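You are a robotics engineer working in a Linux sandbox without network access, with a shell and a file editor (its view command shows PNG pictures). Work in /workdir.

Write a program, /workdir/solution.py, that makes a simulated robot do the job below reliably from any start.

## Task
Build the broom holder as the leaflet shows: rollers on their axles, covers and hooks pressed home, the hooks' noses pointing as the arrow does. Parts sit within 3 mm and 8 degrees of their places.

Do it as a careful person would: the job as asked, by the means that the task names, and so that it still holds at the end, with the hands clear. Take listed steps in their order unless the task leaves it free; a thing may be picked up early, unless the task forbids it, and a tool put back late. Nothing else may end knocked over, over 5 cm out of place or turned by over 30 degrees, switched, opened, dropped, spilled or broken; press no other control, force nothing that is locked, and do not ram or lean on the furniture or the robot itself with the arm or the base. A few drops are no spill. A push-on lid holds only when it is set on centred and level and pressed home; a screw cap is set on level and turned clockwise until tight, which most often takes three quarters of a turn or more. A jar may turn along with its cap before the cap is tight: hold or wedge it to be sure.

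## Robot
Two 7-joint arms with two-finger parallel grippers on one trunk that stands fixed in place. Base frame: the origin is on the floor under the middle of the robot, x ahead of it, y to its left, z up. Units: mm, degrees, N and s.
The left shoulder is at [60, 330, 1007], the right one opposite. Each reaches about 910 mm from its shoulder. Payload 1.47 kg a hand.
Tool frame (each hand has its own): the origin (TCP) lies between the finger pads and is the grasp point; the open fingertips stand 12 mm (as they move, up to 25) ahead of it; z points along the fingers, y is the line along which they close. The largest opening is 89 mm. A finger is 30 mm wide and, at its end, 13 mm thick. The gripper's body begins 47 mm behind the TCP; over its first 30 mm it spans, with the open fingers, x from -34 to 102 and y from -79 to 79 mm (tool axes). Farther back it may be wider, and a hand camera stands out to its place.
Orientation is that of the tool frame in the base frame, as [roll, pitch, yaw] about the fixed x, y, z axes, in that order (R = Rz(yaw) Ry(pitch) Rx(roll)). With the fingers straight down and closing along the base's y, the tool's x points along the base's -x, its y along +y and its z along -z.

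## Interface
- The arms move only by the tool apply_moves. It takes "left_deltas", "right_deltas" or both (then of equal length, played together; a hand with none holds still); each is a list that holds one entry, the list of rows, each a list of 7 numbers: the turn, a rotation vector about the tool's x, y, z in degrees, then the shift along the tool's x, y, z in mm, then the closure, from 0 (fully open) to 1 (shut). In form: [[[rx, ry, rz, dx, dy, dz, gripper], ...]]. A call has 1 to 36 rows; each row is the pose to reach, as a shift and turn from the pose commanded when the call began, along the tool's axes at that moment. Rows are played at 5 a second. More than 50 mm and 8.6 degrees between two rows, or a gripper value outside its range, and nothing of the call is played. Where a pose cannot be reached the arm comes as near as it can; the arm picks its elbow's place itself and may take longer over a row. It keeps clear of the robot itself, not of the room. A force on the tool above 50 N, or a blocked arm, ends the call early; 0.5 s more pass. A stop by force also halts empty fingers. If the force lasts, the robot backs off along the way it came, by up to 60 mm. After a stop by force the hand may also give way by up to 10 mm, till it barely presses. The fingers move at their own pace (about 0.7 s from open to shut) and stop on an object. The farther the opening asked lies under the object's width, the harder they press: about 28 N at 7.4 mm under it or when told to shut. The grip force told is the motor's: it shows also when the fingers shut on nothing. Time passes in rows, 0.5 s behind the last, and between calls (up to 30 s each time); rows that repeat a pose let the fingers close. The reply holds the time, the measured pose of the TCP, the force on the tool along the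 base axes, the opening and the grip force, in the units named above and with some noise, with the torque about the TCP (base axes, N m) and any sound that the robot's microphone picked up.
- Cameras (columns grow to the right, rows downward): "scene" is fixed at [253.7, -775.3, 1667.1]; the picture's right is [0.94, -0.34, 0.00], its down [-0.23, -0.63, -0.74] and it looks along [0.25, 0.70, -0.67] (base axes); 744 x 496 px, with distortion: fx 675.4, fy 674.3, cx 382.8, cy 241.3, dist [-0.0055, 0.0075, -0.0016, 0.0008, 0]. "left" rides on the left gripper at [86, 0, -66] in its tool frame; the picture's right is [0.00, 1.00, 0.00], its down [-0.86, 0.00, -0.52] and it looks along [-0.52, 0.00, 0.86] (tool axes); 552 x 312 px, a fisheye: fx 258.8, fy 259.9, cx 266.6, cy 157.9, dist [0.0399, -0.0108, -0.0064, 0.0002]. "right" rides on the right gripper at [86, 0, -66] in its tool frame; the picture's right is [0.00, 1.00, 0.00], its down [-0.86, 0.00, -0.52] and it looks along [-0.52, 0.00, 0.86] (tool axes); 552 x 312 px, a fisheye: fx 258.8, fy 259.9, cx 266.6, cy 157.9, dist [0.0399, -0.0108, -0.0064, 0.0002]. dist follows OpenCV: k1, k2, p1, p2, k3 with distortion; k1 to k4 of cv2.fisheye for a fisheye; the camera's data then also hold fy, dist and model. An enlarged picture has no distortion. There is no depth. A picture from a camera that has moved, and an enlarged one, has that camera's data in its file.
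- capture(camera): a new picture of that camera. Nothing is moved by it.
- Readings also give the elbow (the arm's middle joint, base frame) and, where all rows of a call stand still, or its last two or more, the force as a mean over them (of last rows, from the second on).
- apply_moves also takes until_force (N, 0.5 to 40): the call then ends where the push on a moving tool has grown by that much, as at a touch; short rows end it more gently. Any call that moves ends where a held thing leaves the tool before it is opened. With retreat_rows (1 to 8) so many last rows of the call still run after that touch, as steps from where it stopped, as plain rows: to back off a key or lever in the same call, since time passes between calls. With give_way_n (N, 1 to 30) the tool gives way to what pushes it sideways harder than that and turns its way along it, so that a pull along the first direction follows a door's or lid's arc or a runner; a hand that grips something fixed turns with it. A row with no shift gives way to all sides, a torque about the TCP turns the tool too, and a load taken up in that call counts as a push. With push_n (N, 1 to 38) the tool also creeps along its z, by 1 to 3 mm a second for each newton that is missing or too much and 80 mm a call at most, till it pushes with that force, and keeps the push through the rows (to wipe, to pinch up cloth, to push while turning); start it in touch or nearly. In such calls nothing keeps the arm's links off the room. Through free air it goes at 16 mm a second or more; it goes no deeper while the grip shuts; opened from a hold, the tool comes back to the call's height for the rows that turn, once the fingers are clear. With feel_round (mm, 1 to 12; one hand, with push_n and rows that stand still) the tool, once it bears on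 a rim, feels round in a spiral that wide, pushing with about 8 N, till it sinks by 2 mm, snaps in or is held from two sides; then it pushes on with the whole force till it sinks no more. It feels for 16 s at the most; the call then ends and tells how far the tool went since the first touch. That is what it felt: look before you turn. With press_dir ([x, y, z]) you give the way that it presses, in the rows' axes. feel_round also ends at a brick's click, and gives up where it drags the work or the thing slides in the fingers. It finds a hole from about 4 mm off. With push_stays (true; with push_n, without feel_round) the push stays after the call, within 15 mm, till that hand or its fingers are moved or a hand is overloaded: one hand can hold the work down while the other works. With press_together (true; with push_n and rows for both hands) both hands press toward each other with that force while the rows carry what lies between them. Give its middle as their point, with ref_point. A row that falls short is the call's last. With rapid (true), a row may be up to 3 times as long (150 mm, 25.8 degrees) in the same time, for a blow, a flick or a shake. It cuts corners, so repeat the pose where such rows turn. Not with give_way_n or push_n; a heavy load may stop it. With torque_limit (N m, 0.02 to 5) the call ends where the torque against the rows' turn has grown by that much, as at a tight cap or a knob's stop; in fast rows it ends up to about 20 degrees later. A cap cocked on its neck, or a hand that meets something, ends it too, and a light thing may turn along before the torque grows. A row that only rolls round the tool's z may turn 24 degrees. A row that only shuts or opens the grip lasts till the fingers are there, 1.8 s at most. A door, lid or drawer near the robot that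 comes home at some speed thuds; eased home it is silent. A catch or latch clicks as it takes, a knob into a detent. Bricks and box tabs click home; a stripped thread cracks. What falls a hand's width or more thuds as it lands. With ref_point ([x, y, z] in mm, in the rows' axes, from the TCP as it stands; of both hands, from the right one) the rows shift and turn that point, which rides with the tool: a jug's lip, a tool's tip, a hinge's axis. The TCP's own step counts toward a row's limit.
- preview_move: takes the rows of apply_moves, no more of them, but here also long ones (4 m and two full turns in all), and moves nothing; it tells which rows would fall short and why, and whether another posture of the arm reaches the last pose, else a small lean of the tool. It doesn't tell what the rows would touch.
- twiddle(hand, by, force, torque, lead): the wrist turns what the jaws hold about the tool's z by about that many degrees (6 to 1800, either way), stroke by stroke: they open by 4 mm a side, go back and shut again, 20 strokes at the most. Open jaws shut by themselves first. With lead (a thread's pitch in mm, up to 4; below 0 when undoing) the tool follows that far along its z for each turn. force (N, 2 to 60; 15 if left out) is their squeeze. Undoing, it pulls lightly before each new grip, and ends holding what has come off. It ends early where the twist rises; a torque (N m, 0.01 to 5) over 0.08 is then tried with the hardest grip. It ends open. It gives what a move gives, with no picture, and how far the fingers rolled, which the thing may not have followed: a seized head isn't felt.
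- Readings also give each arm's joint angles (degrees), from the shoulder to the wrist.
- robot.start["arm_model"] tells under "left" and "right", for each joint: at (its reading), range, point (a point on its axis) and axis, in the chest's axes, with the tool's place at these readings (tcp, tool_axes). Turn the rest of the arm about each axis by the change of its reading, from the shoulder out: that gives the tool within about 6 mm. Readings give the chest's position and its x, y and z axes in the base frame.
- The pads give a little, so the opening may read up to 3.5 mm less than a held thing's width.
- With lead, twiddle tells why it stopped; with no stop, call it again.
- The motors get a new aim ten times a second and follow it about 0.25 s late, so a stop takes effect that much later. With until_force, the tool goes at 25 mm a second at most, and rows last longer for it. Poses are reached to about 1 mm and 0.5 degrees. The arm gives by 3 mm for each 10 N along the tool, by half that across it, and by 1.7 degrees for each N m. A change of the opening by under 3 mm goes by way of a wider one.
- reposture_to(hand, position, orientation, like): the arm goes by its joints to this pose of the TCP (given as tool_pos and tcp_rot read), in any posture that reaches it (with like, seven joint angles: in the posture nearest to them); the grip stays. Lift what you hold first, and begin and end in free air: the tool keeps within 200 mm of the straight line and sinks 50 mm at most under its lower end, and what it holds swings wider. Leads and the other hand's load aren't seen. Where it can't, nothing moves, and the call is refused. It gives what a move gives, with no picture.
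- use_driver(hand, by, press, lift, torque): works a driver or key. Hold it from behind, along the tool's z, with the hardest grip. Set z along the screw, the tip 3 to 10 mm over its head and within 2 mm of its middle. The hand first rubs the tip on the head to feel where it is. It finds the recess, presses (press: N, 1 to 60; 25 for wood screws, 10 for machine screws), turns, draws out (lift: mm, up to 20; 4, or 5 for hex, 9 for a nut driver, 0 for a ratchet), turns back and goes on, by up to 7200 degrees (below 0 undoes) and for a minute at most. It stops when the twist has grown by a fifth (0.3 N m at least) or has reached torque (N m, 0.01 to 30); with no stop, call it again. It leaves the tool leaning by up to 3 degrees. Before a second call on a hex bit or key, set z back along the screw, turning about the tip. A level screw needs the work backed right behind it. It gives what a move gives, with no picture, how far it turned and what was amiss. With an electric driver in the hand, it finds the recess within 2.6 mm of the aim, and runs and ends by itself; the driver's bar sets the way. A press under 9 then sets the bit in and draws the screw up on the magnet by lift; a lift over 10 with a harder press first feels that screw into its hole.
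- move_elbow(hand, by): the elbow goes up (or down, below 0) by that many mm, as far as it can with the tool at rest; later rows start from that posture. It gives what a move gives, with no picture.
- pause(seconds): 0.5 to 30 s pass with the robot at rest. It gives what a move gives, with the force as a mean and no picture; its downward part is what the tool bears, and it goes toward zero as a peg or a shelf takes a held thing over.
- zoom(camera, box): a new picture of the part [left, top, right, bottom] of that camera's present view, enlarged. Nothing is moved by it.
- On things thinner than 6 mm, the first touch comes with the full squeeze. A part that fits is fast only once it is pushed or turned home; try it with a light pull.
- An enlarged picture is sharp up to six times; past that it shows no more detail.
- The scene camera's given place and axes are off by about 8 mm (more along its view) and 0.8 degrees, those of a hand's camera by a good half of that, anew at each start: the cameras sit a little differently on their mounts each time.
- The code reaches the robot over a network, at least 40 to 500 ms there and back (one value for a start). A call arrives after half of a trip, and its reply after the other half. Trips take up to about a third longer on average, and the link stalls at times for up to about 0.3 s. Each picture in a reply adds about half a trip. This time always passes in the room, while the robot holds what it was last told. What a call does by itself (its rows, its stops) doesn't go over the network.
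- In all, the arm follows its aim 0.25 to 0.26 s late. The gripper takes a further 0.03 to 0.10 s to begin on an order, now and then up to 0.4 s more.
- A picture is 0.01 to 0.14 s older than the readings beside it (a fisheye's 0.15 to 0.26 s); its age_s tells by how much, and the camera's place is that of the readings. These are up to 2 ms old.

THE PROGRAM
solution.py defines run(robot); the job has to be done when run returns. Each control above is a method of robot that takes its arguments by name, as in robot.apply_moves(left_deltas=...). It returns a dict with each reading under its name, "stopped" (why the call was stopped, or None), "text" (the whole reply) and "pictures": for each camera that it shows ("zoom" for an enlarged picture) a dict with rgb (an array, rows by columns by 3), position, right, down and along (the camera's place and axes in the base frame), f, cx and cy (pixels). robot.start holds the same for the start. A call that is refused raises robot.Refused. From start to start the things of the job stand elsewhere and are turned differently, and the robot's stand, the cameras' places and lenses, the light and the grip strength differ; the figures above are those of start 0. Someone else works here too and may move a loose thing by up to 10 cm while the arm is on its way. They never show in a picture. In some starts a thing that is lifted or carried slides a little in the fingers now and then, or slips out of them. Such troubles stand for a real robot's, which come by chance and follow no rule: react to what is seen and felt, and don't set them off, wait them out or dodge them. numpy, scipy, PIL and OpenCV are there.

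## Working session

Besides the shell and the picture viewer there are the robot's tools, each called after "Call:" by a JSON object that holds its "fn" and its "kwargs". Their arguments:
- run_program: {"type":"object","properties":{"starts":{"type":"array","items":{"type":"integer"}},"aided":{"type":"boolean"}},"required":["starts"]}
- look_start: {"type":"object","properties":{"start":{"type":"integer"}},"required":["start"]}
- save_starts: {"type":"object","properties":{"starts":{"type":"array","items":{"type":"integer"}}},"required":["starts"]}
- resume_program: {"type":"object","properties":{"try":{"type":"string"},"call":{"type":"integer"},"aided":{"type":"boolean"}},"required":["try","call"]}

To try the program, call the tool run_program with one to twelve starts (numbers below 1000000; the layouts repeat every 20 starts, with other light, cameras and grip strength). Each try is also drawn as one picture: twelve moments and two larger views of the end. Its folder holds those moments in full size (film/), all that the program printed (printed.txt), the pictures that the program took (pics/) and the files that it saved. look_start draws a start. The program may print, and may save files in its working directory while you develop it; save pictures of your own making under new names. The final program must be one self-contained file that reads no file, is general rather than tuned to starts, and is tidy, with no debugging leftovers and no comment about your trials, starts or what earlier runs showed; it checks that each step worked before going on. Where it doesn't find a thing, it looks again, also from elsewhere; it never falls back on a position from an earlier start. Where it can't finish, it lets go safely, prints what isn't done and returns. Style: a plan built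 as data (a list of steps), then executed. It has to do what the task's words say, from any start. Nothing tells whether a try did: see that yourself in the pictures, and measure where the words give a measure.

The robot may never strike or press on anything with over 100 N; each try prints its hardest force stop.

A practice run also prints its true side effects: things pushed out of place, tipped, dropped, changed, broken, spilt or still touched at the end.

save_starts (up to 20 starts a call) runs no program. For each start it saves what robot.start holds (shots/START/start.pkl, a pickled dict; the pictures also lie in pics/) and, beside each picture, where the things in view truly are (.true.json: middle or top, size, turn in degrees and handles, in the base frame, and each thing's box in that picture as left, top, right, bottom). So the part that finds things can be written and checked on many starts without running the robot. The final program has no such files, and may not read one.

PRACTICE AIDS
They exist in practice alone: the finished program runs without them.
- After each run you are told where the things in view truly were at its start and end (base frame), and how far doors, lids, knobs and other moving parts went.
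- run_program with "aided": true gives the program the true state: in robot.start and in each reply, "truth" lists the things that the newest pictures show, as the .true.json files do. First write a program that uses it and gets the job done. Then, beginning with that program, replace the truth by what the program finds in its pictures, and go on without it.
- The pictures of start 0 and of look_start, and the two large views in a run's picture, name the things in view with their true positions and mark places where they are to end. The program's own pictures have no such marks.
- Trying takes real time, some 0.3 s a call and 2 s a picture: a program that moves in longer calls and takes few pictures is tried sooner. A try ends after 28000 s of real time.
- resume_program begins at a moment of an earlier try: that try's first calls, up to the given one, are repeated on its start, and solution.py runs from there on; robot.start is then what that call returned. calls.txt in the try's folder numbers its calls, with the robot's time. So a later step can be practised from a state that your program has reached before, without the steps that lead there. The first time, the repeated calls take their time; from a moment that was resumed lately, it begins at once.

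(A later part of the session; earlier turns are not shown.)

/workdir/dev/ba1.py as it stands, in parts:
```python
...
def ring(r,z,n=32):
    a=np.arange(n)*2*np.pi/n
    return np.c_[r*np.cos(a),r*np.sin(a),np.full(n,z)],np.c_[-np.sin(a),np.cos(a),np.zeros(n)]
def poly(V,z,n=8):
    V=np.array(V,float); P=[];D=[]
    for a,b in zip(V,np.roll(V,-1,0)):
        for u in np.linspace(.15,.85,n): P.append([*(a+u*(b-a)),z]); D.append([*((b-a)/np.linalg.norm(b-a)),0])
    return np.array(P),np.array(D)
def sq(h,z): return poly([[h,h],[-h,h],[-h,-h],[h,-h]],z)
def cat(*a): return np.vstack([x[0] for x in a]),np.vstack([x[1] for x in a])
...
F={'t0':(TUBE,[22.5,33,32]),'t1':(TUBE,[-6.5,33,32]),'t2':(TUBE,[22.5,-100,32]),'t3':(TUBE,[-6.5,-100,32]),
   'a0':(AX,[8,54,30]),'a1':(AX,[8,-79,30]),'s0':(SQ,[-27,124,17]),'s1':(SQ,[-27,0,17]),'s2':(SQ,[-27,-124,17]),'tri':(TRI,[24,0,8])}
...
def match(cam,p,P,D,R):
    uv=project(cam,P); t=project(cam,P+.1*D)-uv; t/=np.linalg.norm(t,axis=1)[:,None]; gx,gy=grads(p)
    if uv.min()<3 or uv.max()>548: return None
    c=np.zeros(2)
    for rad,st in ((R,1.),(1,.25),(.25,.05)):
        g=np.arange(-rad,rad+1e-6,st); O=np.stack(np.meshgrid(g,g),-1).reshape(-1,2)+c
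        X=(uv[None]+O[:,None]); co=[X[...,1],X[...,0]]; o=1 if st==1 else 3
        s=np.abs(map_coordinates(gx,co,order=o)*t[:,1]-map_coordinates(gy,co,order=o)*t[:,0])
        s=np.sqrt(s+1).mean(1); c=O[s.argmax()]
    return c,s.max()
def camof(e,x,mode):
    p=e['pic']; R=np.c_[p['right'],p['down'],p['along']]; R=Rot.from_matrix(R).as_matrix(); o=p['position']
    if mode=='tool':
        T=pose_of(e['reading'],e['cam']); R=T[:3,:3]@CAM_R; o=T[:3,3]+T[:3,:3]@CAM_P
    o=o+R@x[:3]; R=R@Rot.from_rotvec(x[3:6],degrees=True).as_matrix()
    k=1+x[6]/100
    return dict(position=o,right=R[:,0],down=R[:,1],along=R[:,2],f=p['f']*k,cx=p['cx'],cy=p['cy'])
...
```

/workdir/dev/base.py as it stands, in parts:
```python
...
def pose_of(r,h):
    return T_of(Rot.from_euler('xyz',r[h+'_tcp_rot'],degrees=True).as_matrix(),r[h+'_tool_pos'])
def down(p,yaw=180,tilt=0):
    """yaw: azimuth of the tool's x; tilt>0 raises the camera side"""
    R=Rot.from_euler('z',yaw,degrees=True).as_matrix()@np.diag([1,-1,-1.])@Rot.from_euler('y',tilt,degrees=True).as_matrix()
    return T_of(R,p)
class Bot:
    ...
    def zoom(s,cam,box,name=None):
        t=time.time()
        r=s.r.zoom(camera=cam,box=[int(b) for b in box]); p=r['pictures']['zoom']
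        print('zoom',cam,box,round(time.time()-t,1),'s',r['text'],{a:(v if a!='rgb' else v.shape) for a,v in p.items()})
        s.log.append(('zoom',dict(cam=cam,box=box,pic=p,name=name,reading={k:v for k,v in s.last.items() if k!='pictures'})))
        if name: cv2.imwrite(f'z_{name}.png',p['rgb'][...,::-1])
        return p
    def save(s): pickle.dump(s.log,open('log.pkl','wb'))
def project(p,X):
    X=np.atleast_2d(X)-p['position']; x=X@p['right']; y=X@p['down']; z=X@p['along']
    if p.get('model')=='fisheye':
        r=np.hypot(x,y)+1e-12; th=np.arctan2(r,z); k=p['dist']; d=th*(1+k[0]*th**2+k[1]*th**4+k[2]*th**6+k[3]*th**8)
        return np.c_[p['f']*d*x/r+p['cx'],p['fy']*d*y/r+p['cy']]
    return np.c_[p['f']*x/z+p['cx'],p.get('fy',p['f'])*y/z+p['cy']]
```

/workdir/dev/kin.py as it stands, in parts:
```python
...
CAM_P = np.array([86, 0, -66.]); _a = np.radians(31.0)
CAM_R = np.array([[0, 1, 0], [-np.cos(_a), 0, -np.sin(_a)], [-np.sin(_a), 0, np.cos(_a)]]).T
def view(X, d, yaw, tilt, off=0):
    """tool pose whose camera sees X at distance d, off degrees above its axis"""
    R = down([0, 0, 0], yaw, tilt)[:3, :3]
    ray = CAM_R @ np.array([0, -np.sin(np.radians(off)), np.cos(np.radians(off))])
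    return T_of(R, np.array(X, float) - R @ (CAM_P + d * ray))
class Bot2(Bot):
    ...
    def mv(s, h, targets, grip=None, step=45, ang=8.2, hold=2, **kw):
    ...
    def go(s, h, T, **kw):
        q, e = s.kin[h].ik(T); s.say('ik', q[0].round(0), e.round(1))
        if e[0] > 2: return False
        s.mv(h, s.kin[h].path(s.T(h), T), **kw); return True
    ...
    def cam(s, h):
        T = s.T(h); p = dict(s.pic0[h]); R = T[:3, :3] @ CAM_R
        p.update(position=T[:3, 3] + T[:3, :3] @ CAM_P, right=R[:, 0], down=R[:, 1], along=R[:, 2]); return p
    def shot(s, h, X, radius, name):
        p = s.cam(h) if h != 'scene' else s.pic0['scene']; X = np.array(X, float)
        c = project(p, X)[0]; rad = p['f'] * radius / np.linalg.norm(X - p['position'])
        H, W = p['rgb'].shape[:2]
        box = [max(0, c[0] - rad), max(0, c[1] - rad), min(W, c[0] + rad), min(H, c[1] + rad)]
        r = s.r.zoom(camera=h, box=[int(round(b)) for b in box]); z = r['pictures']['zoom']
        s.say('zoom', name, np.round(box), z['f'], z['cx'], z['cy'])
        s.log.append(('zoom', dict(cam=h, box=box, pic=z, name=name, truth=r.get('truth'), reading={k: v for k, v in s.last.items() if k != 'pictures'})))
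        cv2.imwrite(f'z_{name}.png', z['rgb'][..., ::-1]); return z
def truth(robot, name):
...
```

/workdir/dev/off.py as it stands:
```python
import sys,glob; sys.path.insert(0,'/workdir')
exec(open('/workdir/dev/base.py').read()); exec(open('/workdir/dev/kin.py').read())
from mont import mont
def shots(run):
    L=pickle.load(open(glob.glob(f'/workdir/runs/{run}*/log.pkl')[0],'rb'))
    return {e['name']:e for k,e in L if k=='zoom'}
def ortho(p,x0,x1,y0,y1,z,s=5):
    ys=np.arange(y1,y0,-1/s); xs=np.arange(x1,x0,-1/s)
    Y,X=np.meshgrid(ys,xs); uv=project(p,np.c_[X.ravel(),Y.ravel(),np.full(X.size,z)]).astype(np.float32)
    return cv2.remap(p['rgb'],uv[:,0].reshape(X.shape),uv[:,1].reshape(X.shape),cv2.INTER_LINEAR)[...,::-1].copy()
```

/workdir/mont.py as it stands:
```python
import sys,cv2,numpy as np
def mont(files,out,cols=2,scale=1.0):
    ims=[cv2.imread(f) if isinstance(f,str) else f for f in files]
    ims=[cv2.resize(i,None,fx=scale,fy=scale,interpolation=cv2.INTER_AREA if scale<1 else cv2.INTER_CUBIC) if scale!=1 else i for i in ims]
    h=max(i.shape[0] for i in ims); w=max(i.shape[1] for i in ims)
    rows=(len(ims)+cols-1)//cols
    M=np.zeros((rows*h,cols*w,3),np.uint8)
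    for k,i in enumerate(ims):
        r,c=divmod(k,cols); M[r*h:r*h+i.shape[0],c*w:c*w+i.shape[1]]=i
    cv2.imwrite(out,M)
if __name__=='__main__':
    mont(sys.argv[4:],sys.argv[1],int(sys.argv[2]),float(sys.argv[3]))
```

```bash
cd /workdir; cat > dev/ba2.py <<'EOF'
import os; os.environ['OMP_NUM_THREADS']='1'; os.environ['OPENBLAS_NUM_THREADS']='1'
__name__='x'; exec(open('/workdir/dev/ba1.py').read())
S={k:v for k,v in shots('005').items() if 'rail' in k}; O=np.array([590,-30,762.])
views=sorted({k.rstrip('ab') for k in S}); vi={k:views.index(k.rstrip('ab')) for k in S}
R0=Rot.from_matrix([np.c_[S[v]['pic']['right'],S[v]['pic']['down'],S[v]['pic']['along']] for v in views]).as_matrix(); p0=np.array([S[v]['pic']['position'] for v in views])
names=list(F); X0=np.array([F[n][1] for n in names],float); X=X0.copy(); V=np.zeros((len(views),6)); nv=len(views)
def poses(V): return R0@Rot.from_rotvec(V[:,3:],degrees=True).as_matrix(), p0+np.einsum('nij,nj->ni',R0,V[:,:3])
for it,Rmm in enumerate([6,4,2,1.2]):
    obs=[]; R,p=poses(V)
    for k,e in S.items():
        j=vi[k]; cam=dict(position=p[j],right=R[j][:,0],down=R[j][:,1],along=R[j][:,2],f=e['pic']['f'],cx=e['pic']['cx'],cy=e['pic']['cy'])
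        for i,n in enumerate(names):
            P,D=F[n][0]; m=match(cam,e['pic'],P+X[i]+O,D,int(Rmm*cam['f']/270)+1)
            if m: obs.append((j,i,*((project(cam,X[i]+O)[0]+m[0]-[cam['cx'],cam['cy']])/cam['f']),cam['f']))
    obs=np.array(obs); J=obs[:,0].astype(int); I=obs[:,1].astype(int)
    def res(x,raw=False):
        V=x[:6*nv].reshape(-1,6); Xs=x[6*nv:].reshape(-1,3); R,p=poses(V)
        c=np.einsum('nji,nj->ni',R[J],Xs[I]+O-p[J]); r=(c[:,:2]/c[:,2:]-obs[:,2:4])*270
        if raw: return r
        return np.r_[r.ravel(),(V*[.005,.005,.005,.05,.05,.05]).ravel(),(Xs-X0).ravel()*(.1 if it<1 else .005),Xs[6,1]-124,Xs[8,1]+124,Xs[6,0]+27,Xs[8,0]+27,Xs[6,2]-Xs[8,2],Xs[0,2]-Xs[1,2]+Xs[2,2]-Xs[3,2],Xs[9,2]-8]
    s=least_squares(res,np.r_[V.ravel(),X.ravel()],loss='cauchy',f_scale=.3,max_nfev=60); r=res(s.x,True)
    V=s.x[:6*nv].reshape(-1,6); X=s.x[6*nv:].reshape(-1,3)
    print(len(obs),np.percentile(np.linalg.norm(r,axis=1),[50,75,90]))
for i,(n,x) in enumerate(zip(names,X)): print(n,x,np.median(np.linalg.norm(r[I==i],axis=1)).round(2))
print(V)
R,p=poses(V); pickle.dump((views,R,p,dict(zip(names,X))),open('/tmp/ba2.pkl','wb'))
# averaged ortho views
def cam_(k):
    j=vi[k]; return dict(S[k]['pic'],position=p[j],right=R[j][:,0],down=R[j][:,1],along=R[j][:,2])
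def avg(c,r,z,s):
    A=[]
    for k in S:
        cm=cam_(k); uv=project(cm,np.array([[c[0],c[1],z]])+O)[0]
        if k[-1] in 'ab' and 30<uv.min() and uv.max()<520:
            im=ortho(cm,O[0]+c[0]-r,O[0]+c[0]+r,O[1]+c[1]-r,O[1]+c[1]+r,O[2]+z,s).astype(np.float32).mean(2)
            im=cv2.GaussianBlur(im,(0,0),1); A.append(np.sqrt(np.hypot(*np.gradient(im))))
    A=np.mean(A,0); A=(255*A/A.max()).astype(np.uint8); im=cv2.cvtColor(A,cv2.COLOR_GRAY2BGR)
    for t in range(-r,r+1,2): cv2.line(im,(int((t+r)*s),int(r*s)-4),(int((t+r)*s),int(r*s)+4),(0,0,255)); cv2.line(im,(int(r*s)-4,int((t+r)*s)),(int(r*s)+4,int((t+r)*s)),(0,0,255))
    return im
mont([avg(X[1],10,X[1][2],15),avg(X[4],10,X[4][2],15),avg(X[7],10,X[7][2],15),avg(X[7],10,X[7][2]-1.5,15),avg([18,0],18,X[9][2],300/36)],'/tmp/a.png',5)
EOF
time python3 dev/ba2.py
```

```text
194 [0.19 0.4  1.28]
194 [0.13 0.21 0.33]
197 [0.13 0.2  0.32]
197 [0.13 0.22 0.33]
t0 [21.02 32.89 31.97] 0.19
t1 [-6.93 32.91 31.94] 0.17
t2 [ 20.95 -99.01  31.91] 0.15
t3 [ -6.98 -99.01  31.93] 0.13
a0 [ 6.91 53.57 31.15] 0.32
a1 [  6.69 -78.45  30.22] 0.13
s0 [-27. 124.  20.] 0.1
s1 [-26.98  -0.11  19.97] 0.11
s2 [ -27. -124.   20.] 0.11
tri [22.97  0.01  8.  ] 0.1
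[[ 0.61 -6.05 -0.06  0.28 -0.2  -0.27]
 [ 0.34 -5.7   0.37  0.04 -0.18 -0.17]
 [-0.12 -5.78  0.15 -0.17  0.15 -0.12]
 [ 2.34 -6.33  0.77 -0.08 -0.12 -0.19]
 [ 0.49 -5.55  0.22  0.3   0.27 -0.02]
 [-0.18 -1.82 -3.7  -0.34 -0.01  0.09]
 [ 0.75 -0.6  -3.36 -0.14 -0.09  0.05]
 [ 0.28 -0.21 -3.87 -0.1  -0.11  0.07]
 [ 0.45  0.79 -3.28  0.14 -0.18 -0.04]
 [-0.9   0.89 -3.25  0.18  0.08  0.09]]
real	2m33.253s
user	2m32.196s
sys	0m0.668s
```

View /tmp/a.png

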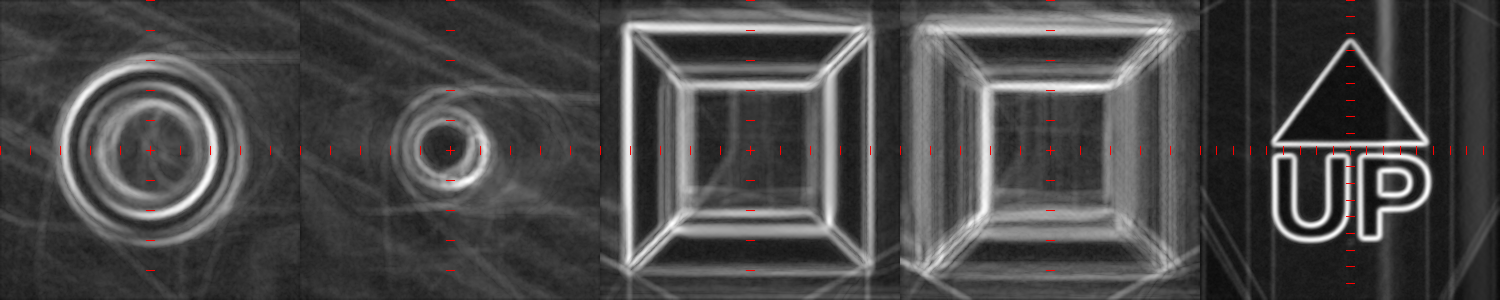

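```bash
cd /workdir; cat > dev/ba3.py <<'EOF'
import os; os.environ['OMP_NUM_THREADS']='1'; os.environ['OPENBLAS_NUM_THREADS']='1'
__name__='x'; exec(open('/workdir/dev/ba1.py').read().replace("o=1 if st==1 else 3","o=1"))
TUBE=cat(ring(5.7,0),ring(4.4,0),ring(3.2,-1.3)); SQ=cat(sq(8.1,0),sq(5.4,0),sq(4.15,-1.3)); TRI=poly([[8.3,0],[-4.3,9.2],[-4.3,-9.2]],0,16)
F={'t0':(TUBE,[21,33,32]),'t1':(TUBE,[-7,33,32]),'t2':(TUBE,[21,-99,32]),'t3':(TUBE,[-7,-99,32]),
   's0':(SQ,[-27,124,20]),'s1':(SQ,[-27,0,20]),'s2':(SQ,[-27,-124,20]),'tri':(TRI,[23,0,8])}
S={k:v for k,v in shots('005').items() if 'rail' in k}; O=np.array([590,-30,762.])
views,R,p,_=pickle.load(open('/tmp/ba2.pkl','rb')); vi={k:views.index(k.rstrip('ab')) for k in S}
names=list(F); X=np.array([F[n][1] for n in names],float); obs=[]
for k,e in S.items():
    j=vi[k]; cam=dict(position=p[j],right=R[j][:,0],down=R[j][:,1],along=R[j][:,2],f=e['pic']['f'],cx=e['pic']['cx'],cy=e['pic']['cy'])
    for i,n in enumerate(names):
        P,D=F[n][0]; m=match(cam,e['pic'],P+X[i]+O,D,3)
        if m: obs.append((j,i,*((project(cam,X[i]+O)[0]+m[0]-[cam['cx'],cam['cy']])/cam['f']),cam['f']))
obs=np.array(obs); J=obs[:,0].astype(int); I=obs[:,1].astype(int); H=np.array([v.startswith('right') for v in views]).astype(int)
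for mode in ('cam','tool'):
    if mode=='cam':
        R0=Rot.from_matrix([np.c_[S[v]['pic']['right'],S[v]['pic']['down'],S[v]['pic']['along']] for v in views]).as_matrix(); p0=np.array([S[v]['pic']['position'] for v in views])
    else:
        Ts=np.array([pose_of(S[v]['reading'],S[v]['cam']) for v in views]); R0=Ts[:,:3,:3]@CAM_R; p0=Ts[:,:3,3]+Ts[:,:3,:3]@CAM_P
    for sep in (0,1):
      for intr in (0,1):
        def res(x,raw=False):
            V=x[:12].reshape(2,6)[H]; Rr=R0@Rot.from_rotvec(V[:,3:],degrees=True).as_matrix(); pp=p0+np.einsum('nij,nj->ni',R0,V[:,:3])
            G=x[12:24].reshape(2,6)[H[J]*sep]; W=Rot.from_rotvec(G[:,3:],degrees=True).apply(X[I])+G[:,:3]+O
            c=np.einsum('nji,nj->ni',Rr[J],W-pp[J]); r=(c[:,:2]/c[:,2:]*(1+intr*x[24:26][H[J]][:,None]/100)-obs[:,2:4])*270
            if raw: return r
            return np.r_[r.ravel(),x*.01]
        s=least_squares(res,np.zeros(26),loss='cauchy',f_scale=.3); r=res(s.x,True)
        print(mode,sep,intr,np.percentile(np.linalg.norm(r,axis=1),[50,75,90]),s.x)
        if sep and not intr: print('   ',np.array([np.median(r[J==j],0) for j in range(10)]).T)
EOF
time python3 dev/ba3.py
```

```text
cam 0 0 [0.34 1.28 2.03] [ 0.36 -5.52 -0.03  0.17  0.1  -0.43 -0.7  -4.58 -4.74 -0.87  0.28 -0.24  1.14 -0.72  0.41 -0.06 -0.22  0.3   0.    0.    0.    0.    0.    0.    0.    0.  ]
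cam 0 1 [0.35 1.24 2.1 ] [ 0.25 -5.46  0.32  0.18  0.14 -0.53 -0.95 -4.74 -2.93 -0.9   0.35 -0.34  1.13 -0.72  0.45 -0.11 -0.19  0.41 -0.   -0.    0.   -0.   -0.   -0.   -0.16 -0.76]
cam 1 0 [0.18 0.28 0.41] [-0.16 -5.59 -0.3   0.15  0.26 -0.8   0.14  0.16 -3.72  0.01 -0.19  0.82  1.2  -0.86  0.61 -0.1  -0.29  0.69  0.22  0.2   0.22  0.04 -0.17 -0.75  0.    0.  ]
    [[-0.08  0.04  0.07  0.01 -0.06 -0.03  0.19 -0.05 -0.04 -0.07]
 [-0.05 -0.02  0.   -0.02  0.08  0.01  0.07 -0.03 -0.13  0.09]]
cam 1 1 [0.18 0.27 0.4 ] [-0.16 -5.57 -0.21  0.15  0.26 -0.81  0.18  0.11 -4.2   0.   -0.2   0.84  1.2  -0.86  0.62 -0.1  -0.28  0.7   0.23  0.2   0.18  0.05 -0.18 -0.77 -0.04  0.22]
tool 0 0 [0.2  0.31 0.43] [ 0.96 -6.06 -0.31  0.02 -0.08  0.22 -0.34 -0.31 -3.54 -0.12 -0.05  0.47  1.11 -0.2   0.02  0.08 -0.27 -0.44  0.    0.    0.    0.    0.    0.    0.    0.  ]
tool 0 1 [0.2  0.31 0.43] [ 0.96 -6.08 -0.32  0.02 -0.08  0.22 -0.31 -0.7  -5.89 -0.19 -0.05  0.47  1.12 -0.2  -0.05  0.08 -0.27 -0.44  0.   -0.    0.   -0.   -0.    0.    0.03  0.95]
tool 1 0 [0.2  0.3  0.42] [ 0.31 -6.23 -0.23 -0.01  0.13 -0.38  0.77 -0.25 -3.72 -0.12 -0.39  1.32  1.14 -0.21 -0.07  0.01 -0.3   0.18  1.09 -0.16  0.23  0.16 -0.26 -1.34  0.    0.  ]
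    [[-0.18  0.08  0.08 -0.    0.01 -0.    0.15 -0.23 -0.08  0.09]
 [-0.03 -0.05  0.04 -0.13  0.1  -0.2   0.08 -0.04 -0.04  0.12]]
tool 1 1 [0.19 0.3  0.42] [ 0.32 -6.23 -0.24 -0.01  0.13 -0.38  0.74 -0.59 -5.93 -0.18 -0.38  1.27  1.14 -0.21 -0.07  0.01 -0.3   0.18  1.12 -0.17  0.04  0.18 -0.29 -1.28  0.01  0.94]
real	0m3.298s
user	0m2.914s
sys	0m0.239s
```

```bash
cd /workdir; cat > dev/e3.py <<'EOF'
def run(robot):
    b=Bot2(robot)
    known={}
    def note(r):
        for t in r.get('truth') or []: known[(t['name'],tuple(t['centre']))]=t
    note(robot.start)
    def get(n): return [np.array(t['centre']) for t in known.values() if n in t['name']]
    def wide(h,name):
        for k,box in enumerate(([60,0,340,312],[200,0,480,312])):
            r=robot.zoom(camera=h,box=box); note(r); z=r['pictures']['zoom']
            b.log.append(('zoom',dict(cam=h,box=box,pic=z,name=f'{name}{"ab"[k]}',reading={k:v for k,v in b.last.items() if k!='pictures'})))
    park={h:down([380,sg*430,1000],0,20) for h,sg in (('left',1),('right',-1))}
    for h in ('left','right'): b.go(h,park[h])
    for h,sg in (('left',1),('right',-1)):
        for k,(x,y) in enumerate([(600,330),(540,120)]):
            b.go(h,view([x,sg*y,760],350,0,31 if k==0 else 45,0) if k==0 else view([x+90,sg*y,760],350,0,45,0)); wide(h,f'{h}_survey{k}')
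        b.go(h,park[h])
    rail=get('rail')[0]
    for h,sg in (('left',1),('right',-1)):
        n=0
        for yaw,tilt,d,dy in [(-90*sg,30,250,0),(-30*sg,10,280,30*sg),(-20*sg,60,230,-30*sg),(45*sg,35,250,50*sg),(-50*sg,45,200,0),(20*sg,31,260,60*sg)]:
            for extra in (0,12,24):
                if b.go(h,view(rail+[0,dy,0],d,yaw,tilt+extra,5)):
                    b.shot(h,rail,135,f'{h}_rail{n}'); break
            n+=1
        for kind in ('roller','cover','hook'):
            for i,X in enumerate(get(kind)):
                if (X[1]>0)!=(sg>0): continue
                az=np.degrees(np.arctan2(X[1]-330*sg,X[0]-60))
                for j,(dy,tilt) in enumerate([(0,5),(0,55),(50,25)]):
                    for extra in (0,12,24):
                        T=view(X,210,az+dy*sg*(1 if extra<20 else .5),tilt+extra,6)
                        if tilt+extra<65 and b.go(h,T):
                            b.shot(h,X,55,f'{kind}{i}_{j}'); break
                T=b.T(h); T[2,3]+=30; T[0,3]-=30; b.mv(h,T,hold=0)
        b.go(h,park[h])
    b.log.append(('truth',list(known.values())))
    b.save()
EOF
sed -i "s/        cv2.imwrite(f'z_{name}.png', z\['rgb'\]\[..., ::-1\]); return z/        return z/" dev/kin.py
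cat dev/base.py dev/kin.py dev/e3.py > solution.py; df -h /workdir | tail -1; du -sh runs
```

```text
/dev/vda        252G  1.6G   80G   2% /
153M	runs
```

Call:
{"fn": "run_program", "kwargs": {"starts": [0,2,3,6,7,8,9,12,13,15,17,18], "aided": true}}

```text
start 0: the program ran to its end; ended at 174 s after 97 calls; force stops 0; side effects: none; picture: runs/006_start0/film.png
truly, at the start (base frame, mm): orange roller middle [494.0, 348.0, 773.0], turned -32.0 degrees; orange roller middle [638.0, 200.0, 773.0], turned -74.0 degrees; green roller cover middle [697.0, 250.0, 768.0], turned 17.0 degrees; green roller cover middle [538.0, 423.0, 756.0], turned 177.0 degrees; green hook middle [549.0, -201.0, 769.0], turned -8.0 degrees; green hook middle [674.0, -210.0, 769.0], turned -146.0 degrees; green hook middle [677.0, -253.0, 769.0], turned -72.0 degrees; holder kit board middle [595.0, 20.0, 763.0], turned -90.0 degrees; holder rail middle [640.0, 20.0, 778.0], turned -90.0 degrees
truly, at the end (base frame, mm): orange roller middle [494.0, 348.0, 773.0], turned -32.0 degrees; orange roller middle [638.0, 200.0, 773.0], turned -74.0 degrees; green roller cover middle [697.0, 250.0, 768.0], turned 17.0 degrees; green roller cover middle [538.0, 423.0, 756.0], turned 177.0 degrees; green hook middle [549.0, -201.0, 769.0], turned -8.0 degrees; green hook middle [674.0, -210.0, 769.0], turned -146.0 degrees; green hook middle [677.0, -253.0, 769.0], turned -72.0 degrees; bell foot middle [732.0, 471.0, 781.0], turned -91.0 degrees; white post middle [735.0, 360.0, 759.0], turned -178.0 degrees

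start 2: the program ran to its end; ended at 188 s after 99 calls; force stops 0; side effects: none; picture: runs/006_start2/film.png
truly, at the start (base frame, mm): orange roller middle [623.0, 295.0, 773.0], turned 72.0 degrees; orange roller middle [771.0, 260.0, 766.0], turned -103.0 degrees; green roller cover middle [538.0, 464.0, 768.0], turned -148.0 degrees; green roller cover middle [792.0, 353.0, 765.0], turned -55.0 degrees; green hook middle [536.0, 98.0, 769.0], turned -132.0 degrees; green hook middle [738.0, -175.0, 769.0], turned -29.0 degrees; green hook middle [613.0, -67.0, 769.0], turned -133.0 degrees
truly, at the end (base frame, mm): orange roller middle [623.0, 295.0, 773.0], turned 72.0 degrees; orange roller middle [771.0, 260.0, 766.0], turned -103.0 degrees; green roller cover middle [538.0, 464.0, 768.0], turned -148.0 degrees; green roller cover middle [792.0, 353.0, 765.0], turned -55.0 degrees; green hook middle [536.0, 98.0, 769.0], turned -132.0 degrees; green hook middle [738.0, -175.0, 769.0], turned -29.0 degrees; green hook middle [613.0, -67.0, 769.0], turned -133.0 degrees

start 3: the program ran to its end; ended at 184 s after 97 calls; force stops 0; side effects: none; picture: runs/006_start3/film.png
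truly, at the start (base frame, mm): orange roller middle [536.0, 133.0, 773.0], turned -20.0 degrees; orange roller middle [523.0, 425.0, 773.0], turned -21.0 degrees; green roller cover middle [644.0, 455.0, 763.0], turned -18.0 degrees; green roller cover middle [553.0, 321.0, 768.0], turned -43.0 degrees; green hook middle [654.0, -285.0, 769.0], turned 67.0 degrees; green hook middle [575.0, -57.0, 771.0], turned -29.0 degrees; green hook middle [512.0, -54.0, 769.0], turned 124.0 degrees; holder kit board middle [595.0, 70.0, 763.0], turned -90.0 degrees; holder rail middle [640.0, 70.0, 778.0], turned -90.0 degrees; holder leaflet middle [838.0, -134.0, 883.0], turned -87.0 degrees
truly, at the end (base frame, mm): orange roller middle [536.0, 133.0, 773.0], turned -20.0 degrees; orange roller middle [523.0, 425.0, 773.0], turned -21.0 degrees; green roller cover middle [644.0, 455.0, 763.0], turned -18.0 degrees; green roller cover middle [553.0, 321.0, 768.0], turned -43.0 degrees; green hook middle [654.0, -285.0, 769.0], turned 67.0 degrees; green hook middle [575.0, -57.0, 771.0], turned -29.0 degrees; green hook middle [512.0, -54.0, 769.0], turned 124.0 degrees; bell foot middle [732.0, 521.0, 781.0], turned -91.0 degrees; white post middle [735.0, 410.0, 759.0], turned -178.0 degrees

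start 6: the program ran to its end; ended at 196 s after 103 calls; force stops 0; side effects: none; picture: runs/006_start6/film.png
truly, at the start (base frame, mm): orange roller middle [708.0, 142.0, 773.0], turned -62.0 degrees; orange roller middle [546.0, -65.0, 773.0], turned -175.0 degrees; green roller cover middle [783.0, 184.0, 756.0], turned 102.0 degrees; green roller cover middle [574.0, 23.0, 768.0], turned 162.0 degrees; green hook middle [625.0, -191.0, 769.0], turned -161.0 degrees; green hook middle [542.0, -151.0, 769.0], turned -151.0 degrees; green hook middle [636.0, -388.0, 769.0], turned 21.0 degrees
truly, at the end (base frame, mm): orange roller middle [708.0, 142.0, 773.0], turned -62.0 degrees; orange roller middle [546.0, -65.0, 773.0], turned -175.0 degrees; green roller cover middle [783.0, 184.0, 756.0], turned 102.0 degrees; green roller cover middle [574.0, 23.0, 768.0], turned 162.0 degrees; green hook middle [625.0, -191.0, 769.0], turned -161.0 degrees; green hook middle [542.0, -151.0, 769.0], turned -151.0 degrees; green hook middle [636.0, -388.0, 769.0], turned 21.0 degrees

start 7: the program ran to its end; ended at 187 s after 95 calls; force stops 0; side effects: none; picture: runs/006_start7/film.png
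truly, at the start (base frame, mm): orange roller middle [638.0, 467.0, 761.0], turned 6.0 degrees; orange roller middle [721.0, 286.0, 762.0], turned -83.0 degrees; green roller cover middle [528.0, 468.0, 756.0], turned 110.0 degrees; green roller cover middle [555.0, 304.0, 768.0], turned 135.0 degrees; green hook middle [515.0, -208.0, 769.0], turned 7.0 degrees; green hook middle [511.0, 59.0, 769.0], turned -65.0 degrees; green hook middle [680.0, -253.0, 769.0], turned -73.0 degrees; holder kit board middle [595.0, 70.0, 763.0], turned -90.0 degrees; holder rail middle [640.0, 70.0, 778.0], turned -90.0 degrees; holder leaflet middle [852.0, -130.0, 883.0], turned -98.0 degrees; white post middle [735.0, 410.0, 759.0], turned -178.0 degrees; bell foot middle [732.0, 521.0, 781.0], turned -91.0 degrees
truly, at the end (base frame, mm): orange roller middle [638.0, 467.0, 761.0], turned 6.0 degrees; orange roller middle [721.0, 286.0, 762.0], turned -83.0 degrees; green roller cover middle [528.0, 468.0, 756.0], turned 110.0 degrees; green roller cover middle [555.0, 304.0, 768.0], turned 135.0 degrees; green hook middle [515.0, -208.0, 769.0], turned 7.0 degrees; green hook middle [511.0, 59.0, 769.0], turned -65.0 degrees; green hook middle [680.0, -253.0, 769.0], turned -73.0 degrees; bell foot middle [732.0, 521.0, 781.0], turned -91.0 degrees; white post middle [735.0, 410.0, 759.0], turned -178.0 degrees

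start 8: the program ran to its end; ended at 166 s after 95 calls; force stops 0; side effects: none; picture: runs/006_start8/film.png
truly, at the start (base frame, mm): orange roller middle [541.0, 154.0, 773.0], turned 71.0 degrees; orange roller middle [726.0, 109.0, 762.0], turned -86.0 degrees; green roller cover middle [571.0, 366.0, 757.0], turned -46.0 degrees; green roller cover middle [487.0, 343.0, 763.0], turned 7.0 degrees; green hook middle [680.0, -275.0, 769.0], turned 89.0 degrees; green hook middle [557.0, -429.0, 757.0], turned -99.0 degrees; green hook middle [478.0, -96.0, 765.0], turned 0.0 degrees; holder kit board middle [595.0, -30.0, 763.0], turned -90.0 degrees; holder rail middle [640.0, -30.0, 778.0], turned -90.0 degrees; white post middle [735.0, 310.0, 759.0], turned -178.0 degrees
truly, at the end (base frame, mm): orange roller middle [541.0, 154.0, 773.0], turned 71.0 degrees; orange roller middle [726.0, 109.0, 762.0], turned -86.0 degrees; green roller cover middle [571.0, 366.0, 757.0], turned -46.0 degrees; green roller cover middle [487.0, 343.0, 763.0], turned 7.0 degrees; green hook middle [680.0, -275.0, 769.0], turned 89.0 degrees; green hook middle [557.0, -429.0, 757.0], turned -99.0 degrees; green hook middle [478.0, -96.0, 765.0], turned 0.0 degrees; bell foot middle [732.0, 421.0, 781.0], turned -91.0 degrees; white post middle [735.0, 310.0, 759.0], turned -178.0 degrees

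start 9: the program ran to its end; ended at 224 s after 105 calls; force stops 0; side effects: none; picture: runs/006_start9/film.png
truly, at the start (base frame, mm): orange roller middle [636.0, 247.0, 773.0], turned -109.0 degrees; orange roller middle [639.0, 356.0, 766.0], turned -61.0 degrees; green roller cover middle [634.0, 91.0, 768.0], turned 172.0 degrees; green roller cover middle [583.0, -52.0, 764.0], turned -82.0 degrees; green hook middle [657.0, -100.0, 769.0], turned -177.0 degrees; green hook middle [779.0, -417.0, 761.0], turned -19.0 degrees; green hook middle [665.0, -402.0, 768.0], turned 23.0 degrees; holder kit board middle [695.0, -30.0, 763.0], turned -90.0 degrees; holder rail middle [740.0, -30.0, 778.0], turned -90.0 degrees
truly, at the end (base frame, mm): orange roller middle [636.0, 247.0, 773.0], turned -109.0 degrees; orange roller middle [639.0, 356.0, 766.0], turned -61.0 degrees; green roller cover middle [634.0, 91.0, 768.0], turned 172.0 degrees; green roller cover middle [583.0, -52.0, 764.0], turned -82.0 degrees; green hook middle [657.0, -100.0, 769.0], turned -177.0 degrees; green hook middle [779.0, -417.0, 761.0], turned -19.0 degrees; green hook middle [665.0, -402.0, 768.0], turned 23.0 degrees

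start 12: the program ran to its end; ended at 217 s after 105 calls; force stops 0; side effects: none; picture: runs/006_start12/film.png
truly, at the start (base frame, mm): orange roller middle [634.0, 243.0, 773.0], turned 87.0 degrees; orange roller middle [630.0, 347.0, 773.0], turned 171.0 degrees; green roller cover middle [745.0, 453.0, 761.0], turned 46.0 degrees; green roller cover middle [779.0, 189.0, 761.0], turned 35.0 degrees; green hook middle [579.0, -245.0, 769.0], turned -157.0 degrees; green hook middle [633.0, -309.0, 774.0], turned -29.0 degrees; green hook middle [618.0, 10.0, 771.0], turned 11.0 degrees; holder kit board middle [645.0, 70.0, 763.0], turned -90.0 degrees; holder rail middle [690.0, 70.0, 778.0], turned -90.0 degrees
truly, at the end (base frame, mm): orange roller middle [634.0, 243.0, 773.0], turned 87.0 degrees; orange roller middle [630.0, 347.0, 773.0], turned 171.0 degrees; green roller cover middle [745.0, 453.0, 761.0], turned 46.0 degrees; green roller cover middle [779.0, 189.0, 761.0], turned 35.0 degrees; green hook middle [579.0, -245.0, 769.0], turned -157.0 degrees; green hook middle [633.0, -309.0, 774.0], turned -29.0 degrees; green hook middle [618.0, 10.0, 771.0], turned 11.0 degrees

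start 13: the program ran to its end; ended at 175 s after 95 calls; force stops 0; side effects: none; picture: runs/006_start13/film.png
truly, at the start (base frame, mm): orange roller middle [496.0, 142.0, 773.0], turned -180.0 degrees; orange roller middle [613.0, 308.0, 761.0], turned 28.0 degrees; green roller cover middle [690.0, 94.0, 768.0], turned -89.0 degrees; green roller cover middle [481.0, 235.0, 763.0], turned -9.0 degrees; green hook middle [531.0, -207.0, 769.0], turned -174.0 degrees; green hook middle [497.0, -230.0, 769.0], turned 0.0 degrees; green hook middle [699.0, -245.0, 769.0], turned -73.0 degrees; holder rail middle [640.0, -80.0, 778.0], turned -90.0 degrees; holder kit board middle [595.0, -80.0, 763.0], turned -90.0 degrees; holder leaflet middle [843.0, -266.0, 883.0], turned -87.0 degrees; white post middle [735.0, 260.0, 759.0], turned -178.0 degrees
truly, at the end (base frame, mm): orange roller middle [496.0, 142.0, 773.0], turned -180.0 degrees; orange roller middle [613.0, 308.0, 761.0], turned 28.0 degrees; green roller cover middle [690.0, 94.0, 768.0], turned -89.0 degrees; green roller cover middle [481.0, 235.0, 763.0], turned -9.0 degrees; green hook middle [531.0, -207.0, 769.0], turned -174.0 degrees; green hook middle [497.0, -230.0, 769.0], turned 0.0 degrees; green hook middle [699.0, -245.0, 769.0], turned -73.0 degrees; bell foot middle [732.0, 371.0, 781.0], turned -91.0 degrees

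start 15: the program ran to its end; ended at 230 s after 105 calls; force stops 0; side effects: none; picture: runs/006_start15/film.png
truly, at the start (base frame, mm): orange roller middle [663.0, -40.0, 773.0], turned -166.0 degrees; orange roller middle [635.0, 257.0, 773.0], turned 46.0 degrees; green roller cover middle [592.0, 325.0, 766.0], turned -95.0 degrees; green roller cover middle [609.0, 24.0, 768.0], turned -167.0 degrees; green hook middle [778.0, -347.0, 768.0], turned -87.0 degrees; green hook middle [672.0, -244.0, 769.0], turned -49.0 degrees; green hook middle [662.0, -327.0, 769.0], turned -11.0 degrees; holder kit board middle [695.0, -30.0, 763.0], turned -90.0 degrees; holder rail middle [740.0, -30.0, 778.0], turned -90.0 degrees
truly, at the end (base frame, mm): orange roller middle [663.0, -40.0, 773.0], turned -166.0 degrees; orange roller middle [635.0, 257.0, 773.0], turned 46.0 degrees; green roller cover middle [592.0, 325.0, 766.0], turned -95.0 degrees; green roller cover middle [609.0, 24.0, 768.0], turned -167.0 degrees; green hook middle [778.0, -347.0, 768.0], turned -87.0 degrees; green hook middle [672.0, -244.0, 769.0], turned -49.0 degrees; green hook middle [662.0, -327.0, 769.0], turned -11.0 degrees

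start 17: the program ran to its end; ended at 164 s after 91 calls; force stops 0; side effects: none; picture: runs/006_start17/film.png
truly, at the start (base frame, mm): orange roller middle [462.0, 107.0, 773.0], turned 39.0 degrees; orange roller middle [465.0, 323.0, 773.0], turned -95.0 degrees; green roller cover middle [498.0, 393.0, 768.0], turned 40.0 degrees; green roller cover middle [672.0, 369.0, 770.0], turned -154.0 degrees; green hook middle [465.0, -47.0, 769.0], turned -112.0 degrees; green hook middle [525.0, -271.0, 769.0], turned 144.0 degrees; green hook middle [521.0, -104.0, 769.0], turned 91.0 degrees; holder kit board middle [545.0, 70.0, 763.0], turned -90.0 degrees; holder rail middle [590.0, 70.0, 778.0], turned -90.0 degrees; white post middle [685.0, 410.0, 759.0], turned -178.0 degrees
truly, at the end (base frame, mm): orange roller middle [462.0, 107.0, 773.0], turned 39.0 degrees; orange roller middle [465.0, 323.0, 773.0], turned -95.0 degrees; green roller cover middle [498.0, 393.0, 768.0], turned 40.0 degrees; green roller cover middle [672.0, 369.0, 770.0], turned -154.0 degrees; green hook middle [465.0, -47.0, 769.0], turned -112.0 degrees; green hook middle [525.0, -271.0, 769.0], turned 144.0 degrees; green hook middle [521.0, -104.0, 769.0], turned 91.0 degrees; bell foot middle [682.0, 521.0, 781.0], turned -91.0 degrees; white post middle [685.0, 410.0, 759.0], turned -178.0 degrees

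start 18: the program ran to its end; ended at 176 s after 99 calls; force stops 0; side effects: none; picture: runs/006_start18/film.png
truly, at the start (base frame, mm): orange roller middle [622.0, 392.0, 773.0], turned -54.0 degrees; orange roller middle [589.0, 82.0, 773.0], turned -53.0 degrees; green roller cover middle [736.0, 326.0, 768.0], turned 174.0 degrees; green roller cover middle [543.0, 175.0, 766.0], turned 99.0 degrees; green hook middle [589.0, -140.0, 769.0], turned 19.0 degrees; green hook middle [554.0, -64.0, 769.0], turned 115.0 degrees; green hook middle [597.0, -206.0, 769.0], turned -65.0 degrees
truly, at the end (base frame, mm): orange roller middle [622.0, 392.0, 773.0], turned -54.0 degrees; orange roller middle [589.0, 82.0, 773.0], turned -53.0 degrees; green roller cover middle [736.0, 326.0, 768.0], turned 174.0 degrees; green roller cover middle [543.0, 175.0, 766.0], turned 99.0 degrees; green hook middle [589.0, -140.0, 769.0], turned 19.0 degrees; green hook middle [554.0, -64.0, 769.0], turned 115.0 degrees; green hook middle [597.0, -206.0, 769.0], turned -65.0 degrees
```

```bash
cd /workdir; du -sh runs; ls -l --time-style=full-iso runs/006*/log.pkl | cut -c24-
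```

```text
883M	runs
t 39638548 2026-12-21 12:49:08.031210046 +0000 runs/006_start0/log.pkl
t 43316136 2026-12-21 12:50:25.931213311 +0000 runs/006_start12/log.pkl
t 38714262 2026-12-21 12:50:01.055212268 +0000 runs/006_start13/log.pkl
t 43298630 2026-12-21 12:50:56.747214602 +0000 runs/006_start15/log.pkl
t 36873278 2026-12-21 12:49:20.315210560 +0000 runs/006_start17/log.pkl
t 40540490 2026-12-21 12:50:13.903212806 +0000 runs/006_start18/log.pkl
t 40548162 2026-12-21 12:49:25.117888247 +0000 runs/006_start2/log.pkl
t 39636727 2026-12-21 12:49:45.103211599 +0000 runs/006_start3/log.pkl
t 42384862 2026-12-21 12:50:36.947213772 +0000 runs/006_start6/log.pkl
t 38716837 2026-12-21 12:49:41.575211452 +0000 runs/006_start7/log.pkl
t 38716785 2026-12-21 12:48:52.271209385 +0000 runs/006_start8/log.pkl
t 43297054 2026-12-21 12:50:04.435212410 +0000 runs/006_start9/log.pkl
```

```bash
cd /workdir; python3 - <<'EOF'
exec(open('/workdir/dev/off.py').read())
ims=[]
for s in [0,2,3,6,7,8,9,12,13,15,17,18]:
    S=shots(f'006_start{s}/')
    for n in ('left_survey0a','right_survey0b'):
        ims.append(S[n]['pic']['rgb'][...,::-1])
    if s==0: print({k:(v['pic']['f'],v['pic']['cx'],v['pic']['cy']) for k,v in S.items() if 'survey' in k})
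mont(ims,'/tmp/a.png',6,0.48)
EOF
```

```text
Traceback (most recent call last):
  File "<stdin>", line 4, in <module>
  File "<string>", line 5, in shots
IndexError: list index out of range
```

View /tmp/a.png

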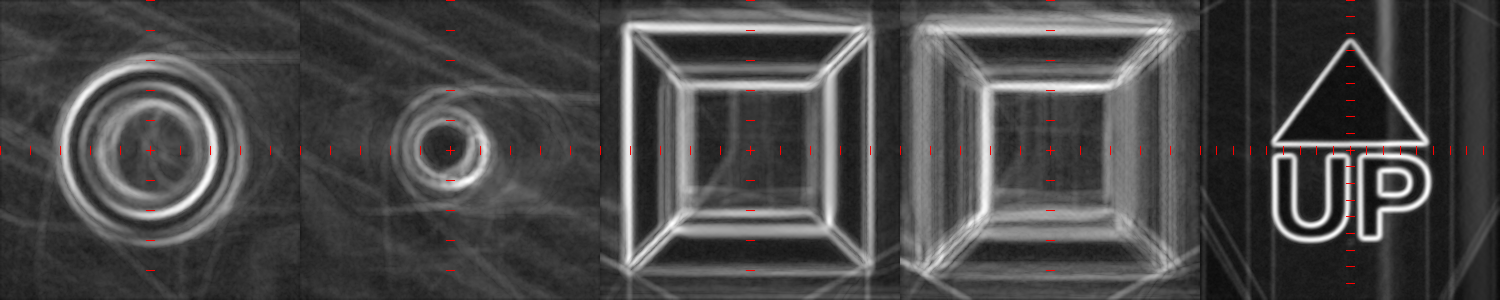

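```bash
cd /workdir; sed -i "s#glob.glob(f'/workdir/runs/{run}\*/log.pkl')#(glob.glob(f'/workdir/runs/{run}/log.pkl') or glob.glob(f'/workdir/runs/{run}*/log.pkl'))#" dev/off.py; python3 - <<'EOF'
exec(open('/workdir/dev/off.py').read())
ims=[]
for s in [0,2,3,6,7,8,9,12,13,15,17,18]:
    S=shots(f'006_start{s}')
    for n in ('left_survey0a','right_survey0b'):
        ims.append(S[n]['pic']['rgb'][...,::-1])
    if s==0: print({k:(v['pic']['f'],v['pic']['cx'],v['pic']['cy']) for k,v in S.items() if 'survey' in k})
mont(ims,'/tmp/a.png',6,0.48)
EOF
```

```text
{'left_survey0a': (310.4, 409.3, 280.6), 'left_survey0b': (303.1, 130.2, 280.5), 'left_survey1a': (310.4, 409.3, 280.6), 'left_survey1b': (303.1, 130.2, 280.5), 'right_survey0a': (310.4, 409.3, 280.6), 'right_survey0b': (303.1, 130.2, 280.5), 'right_survey1a': (310.4, 409.3, 280.6), 'right_survey1b': (303.1, 130.2, 280.5)}
```

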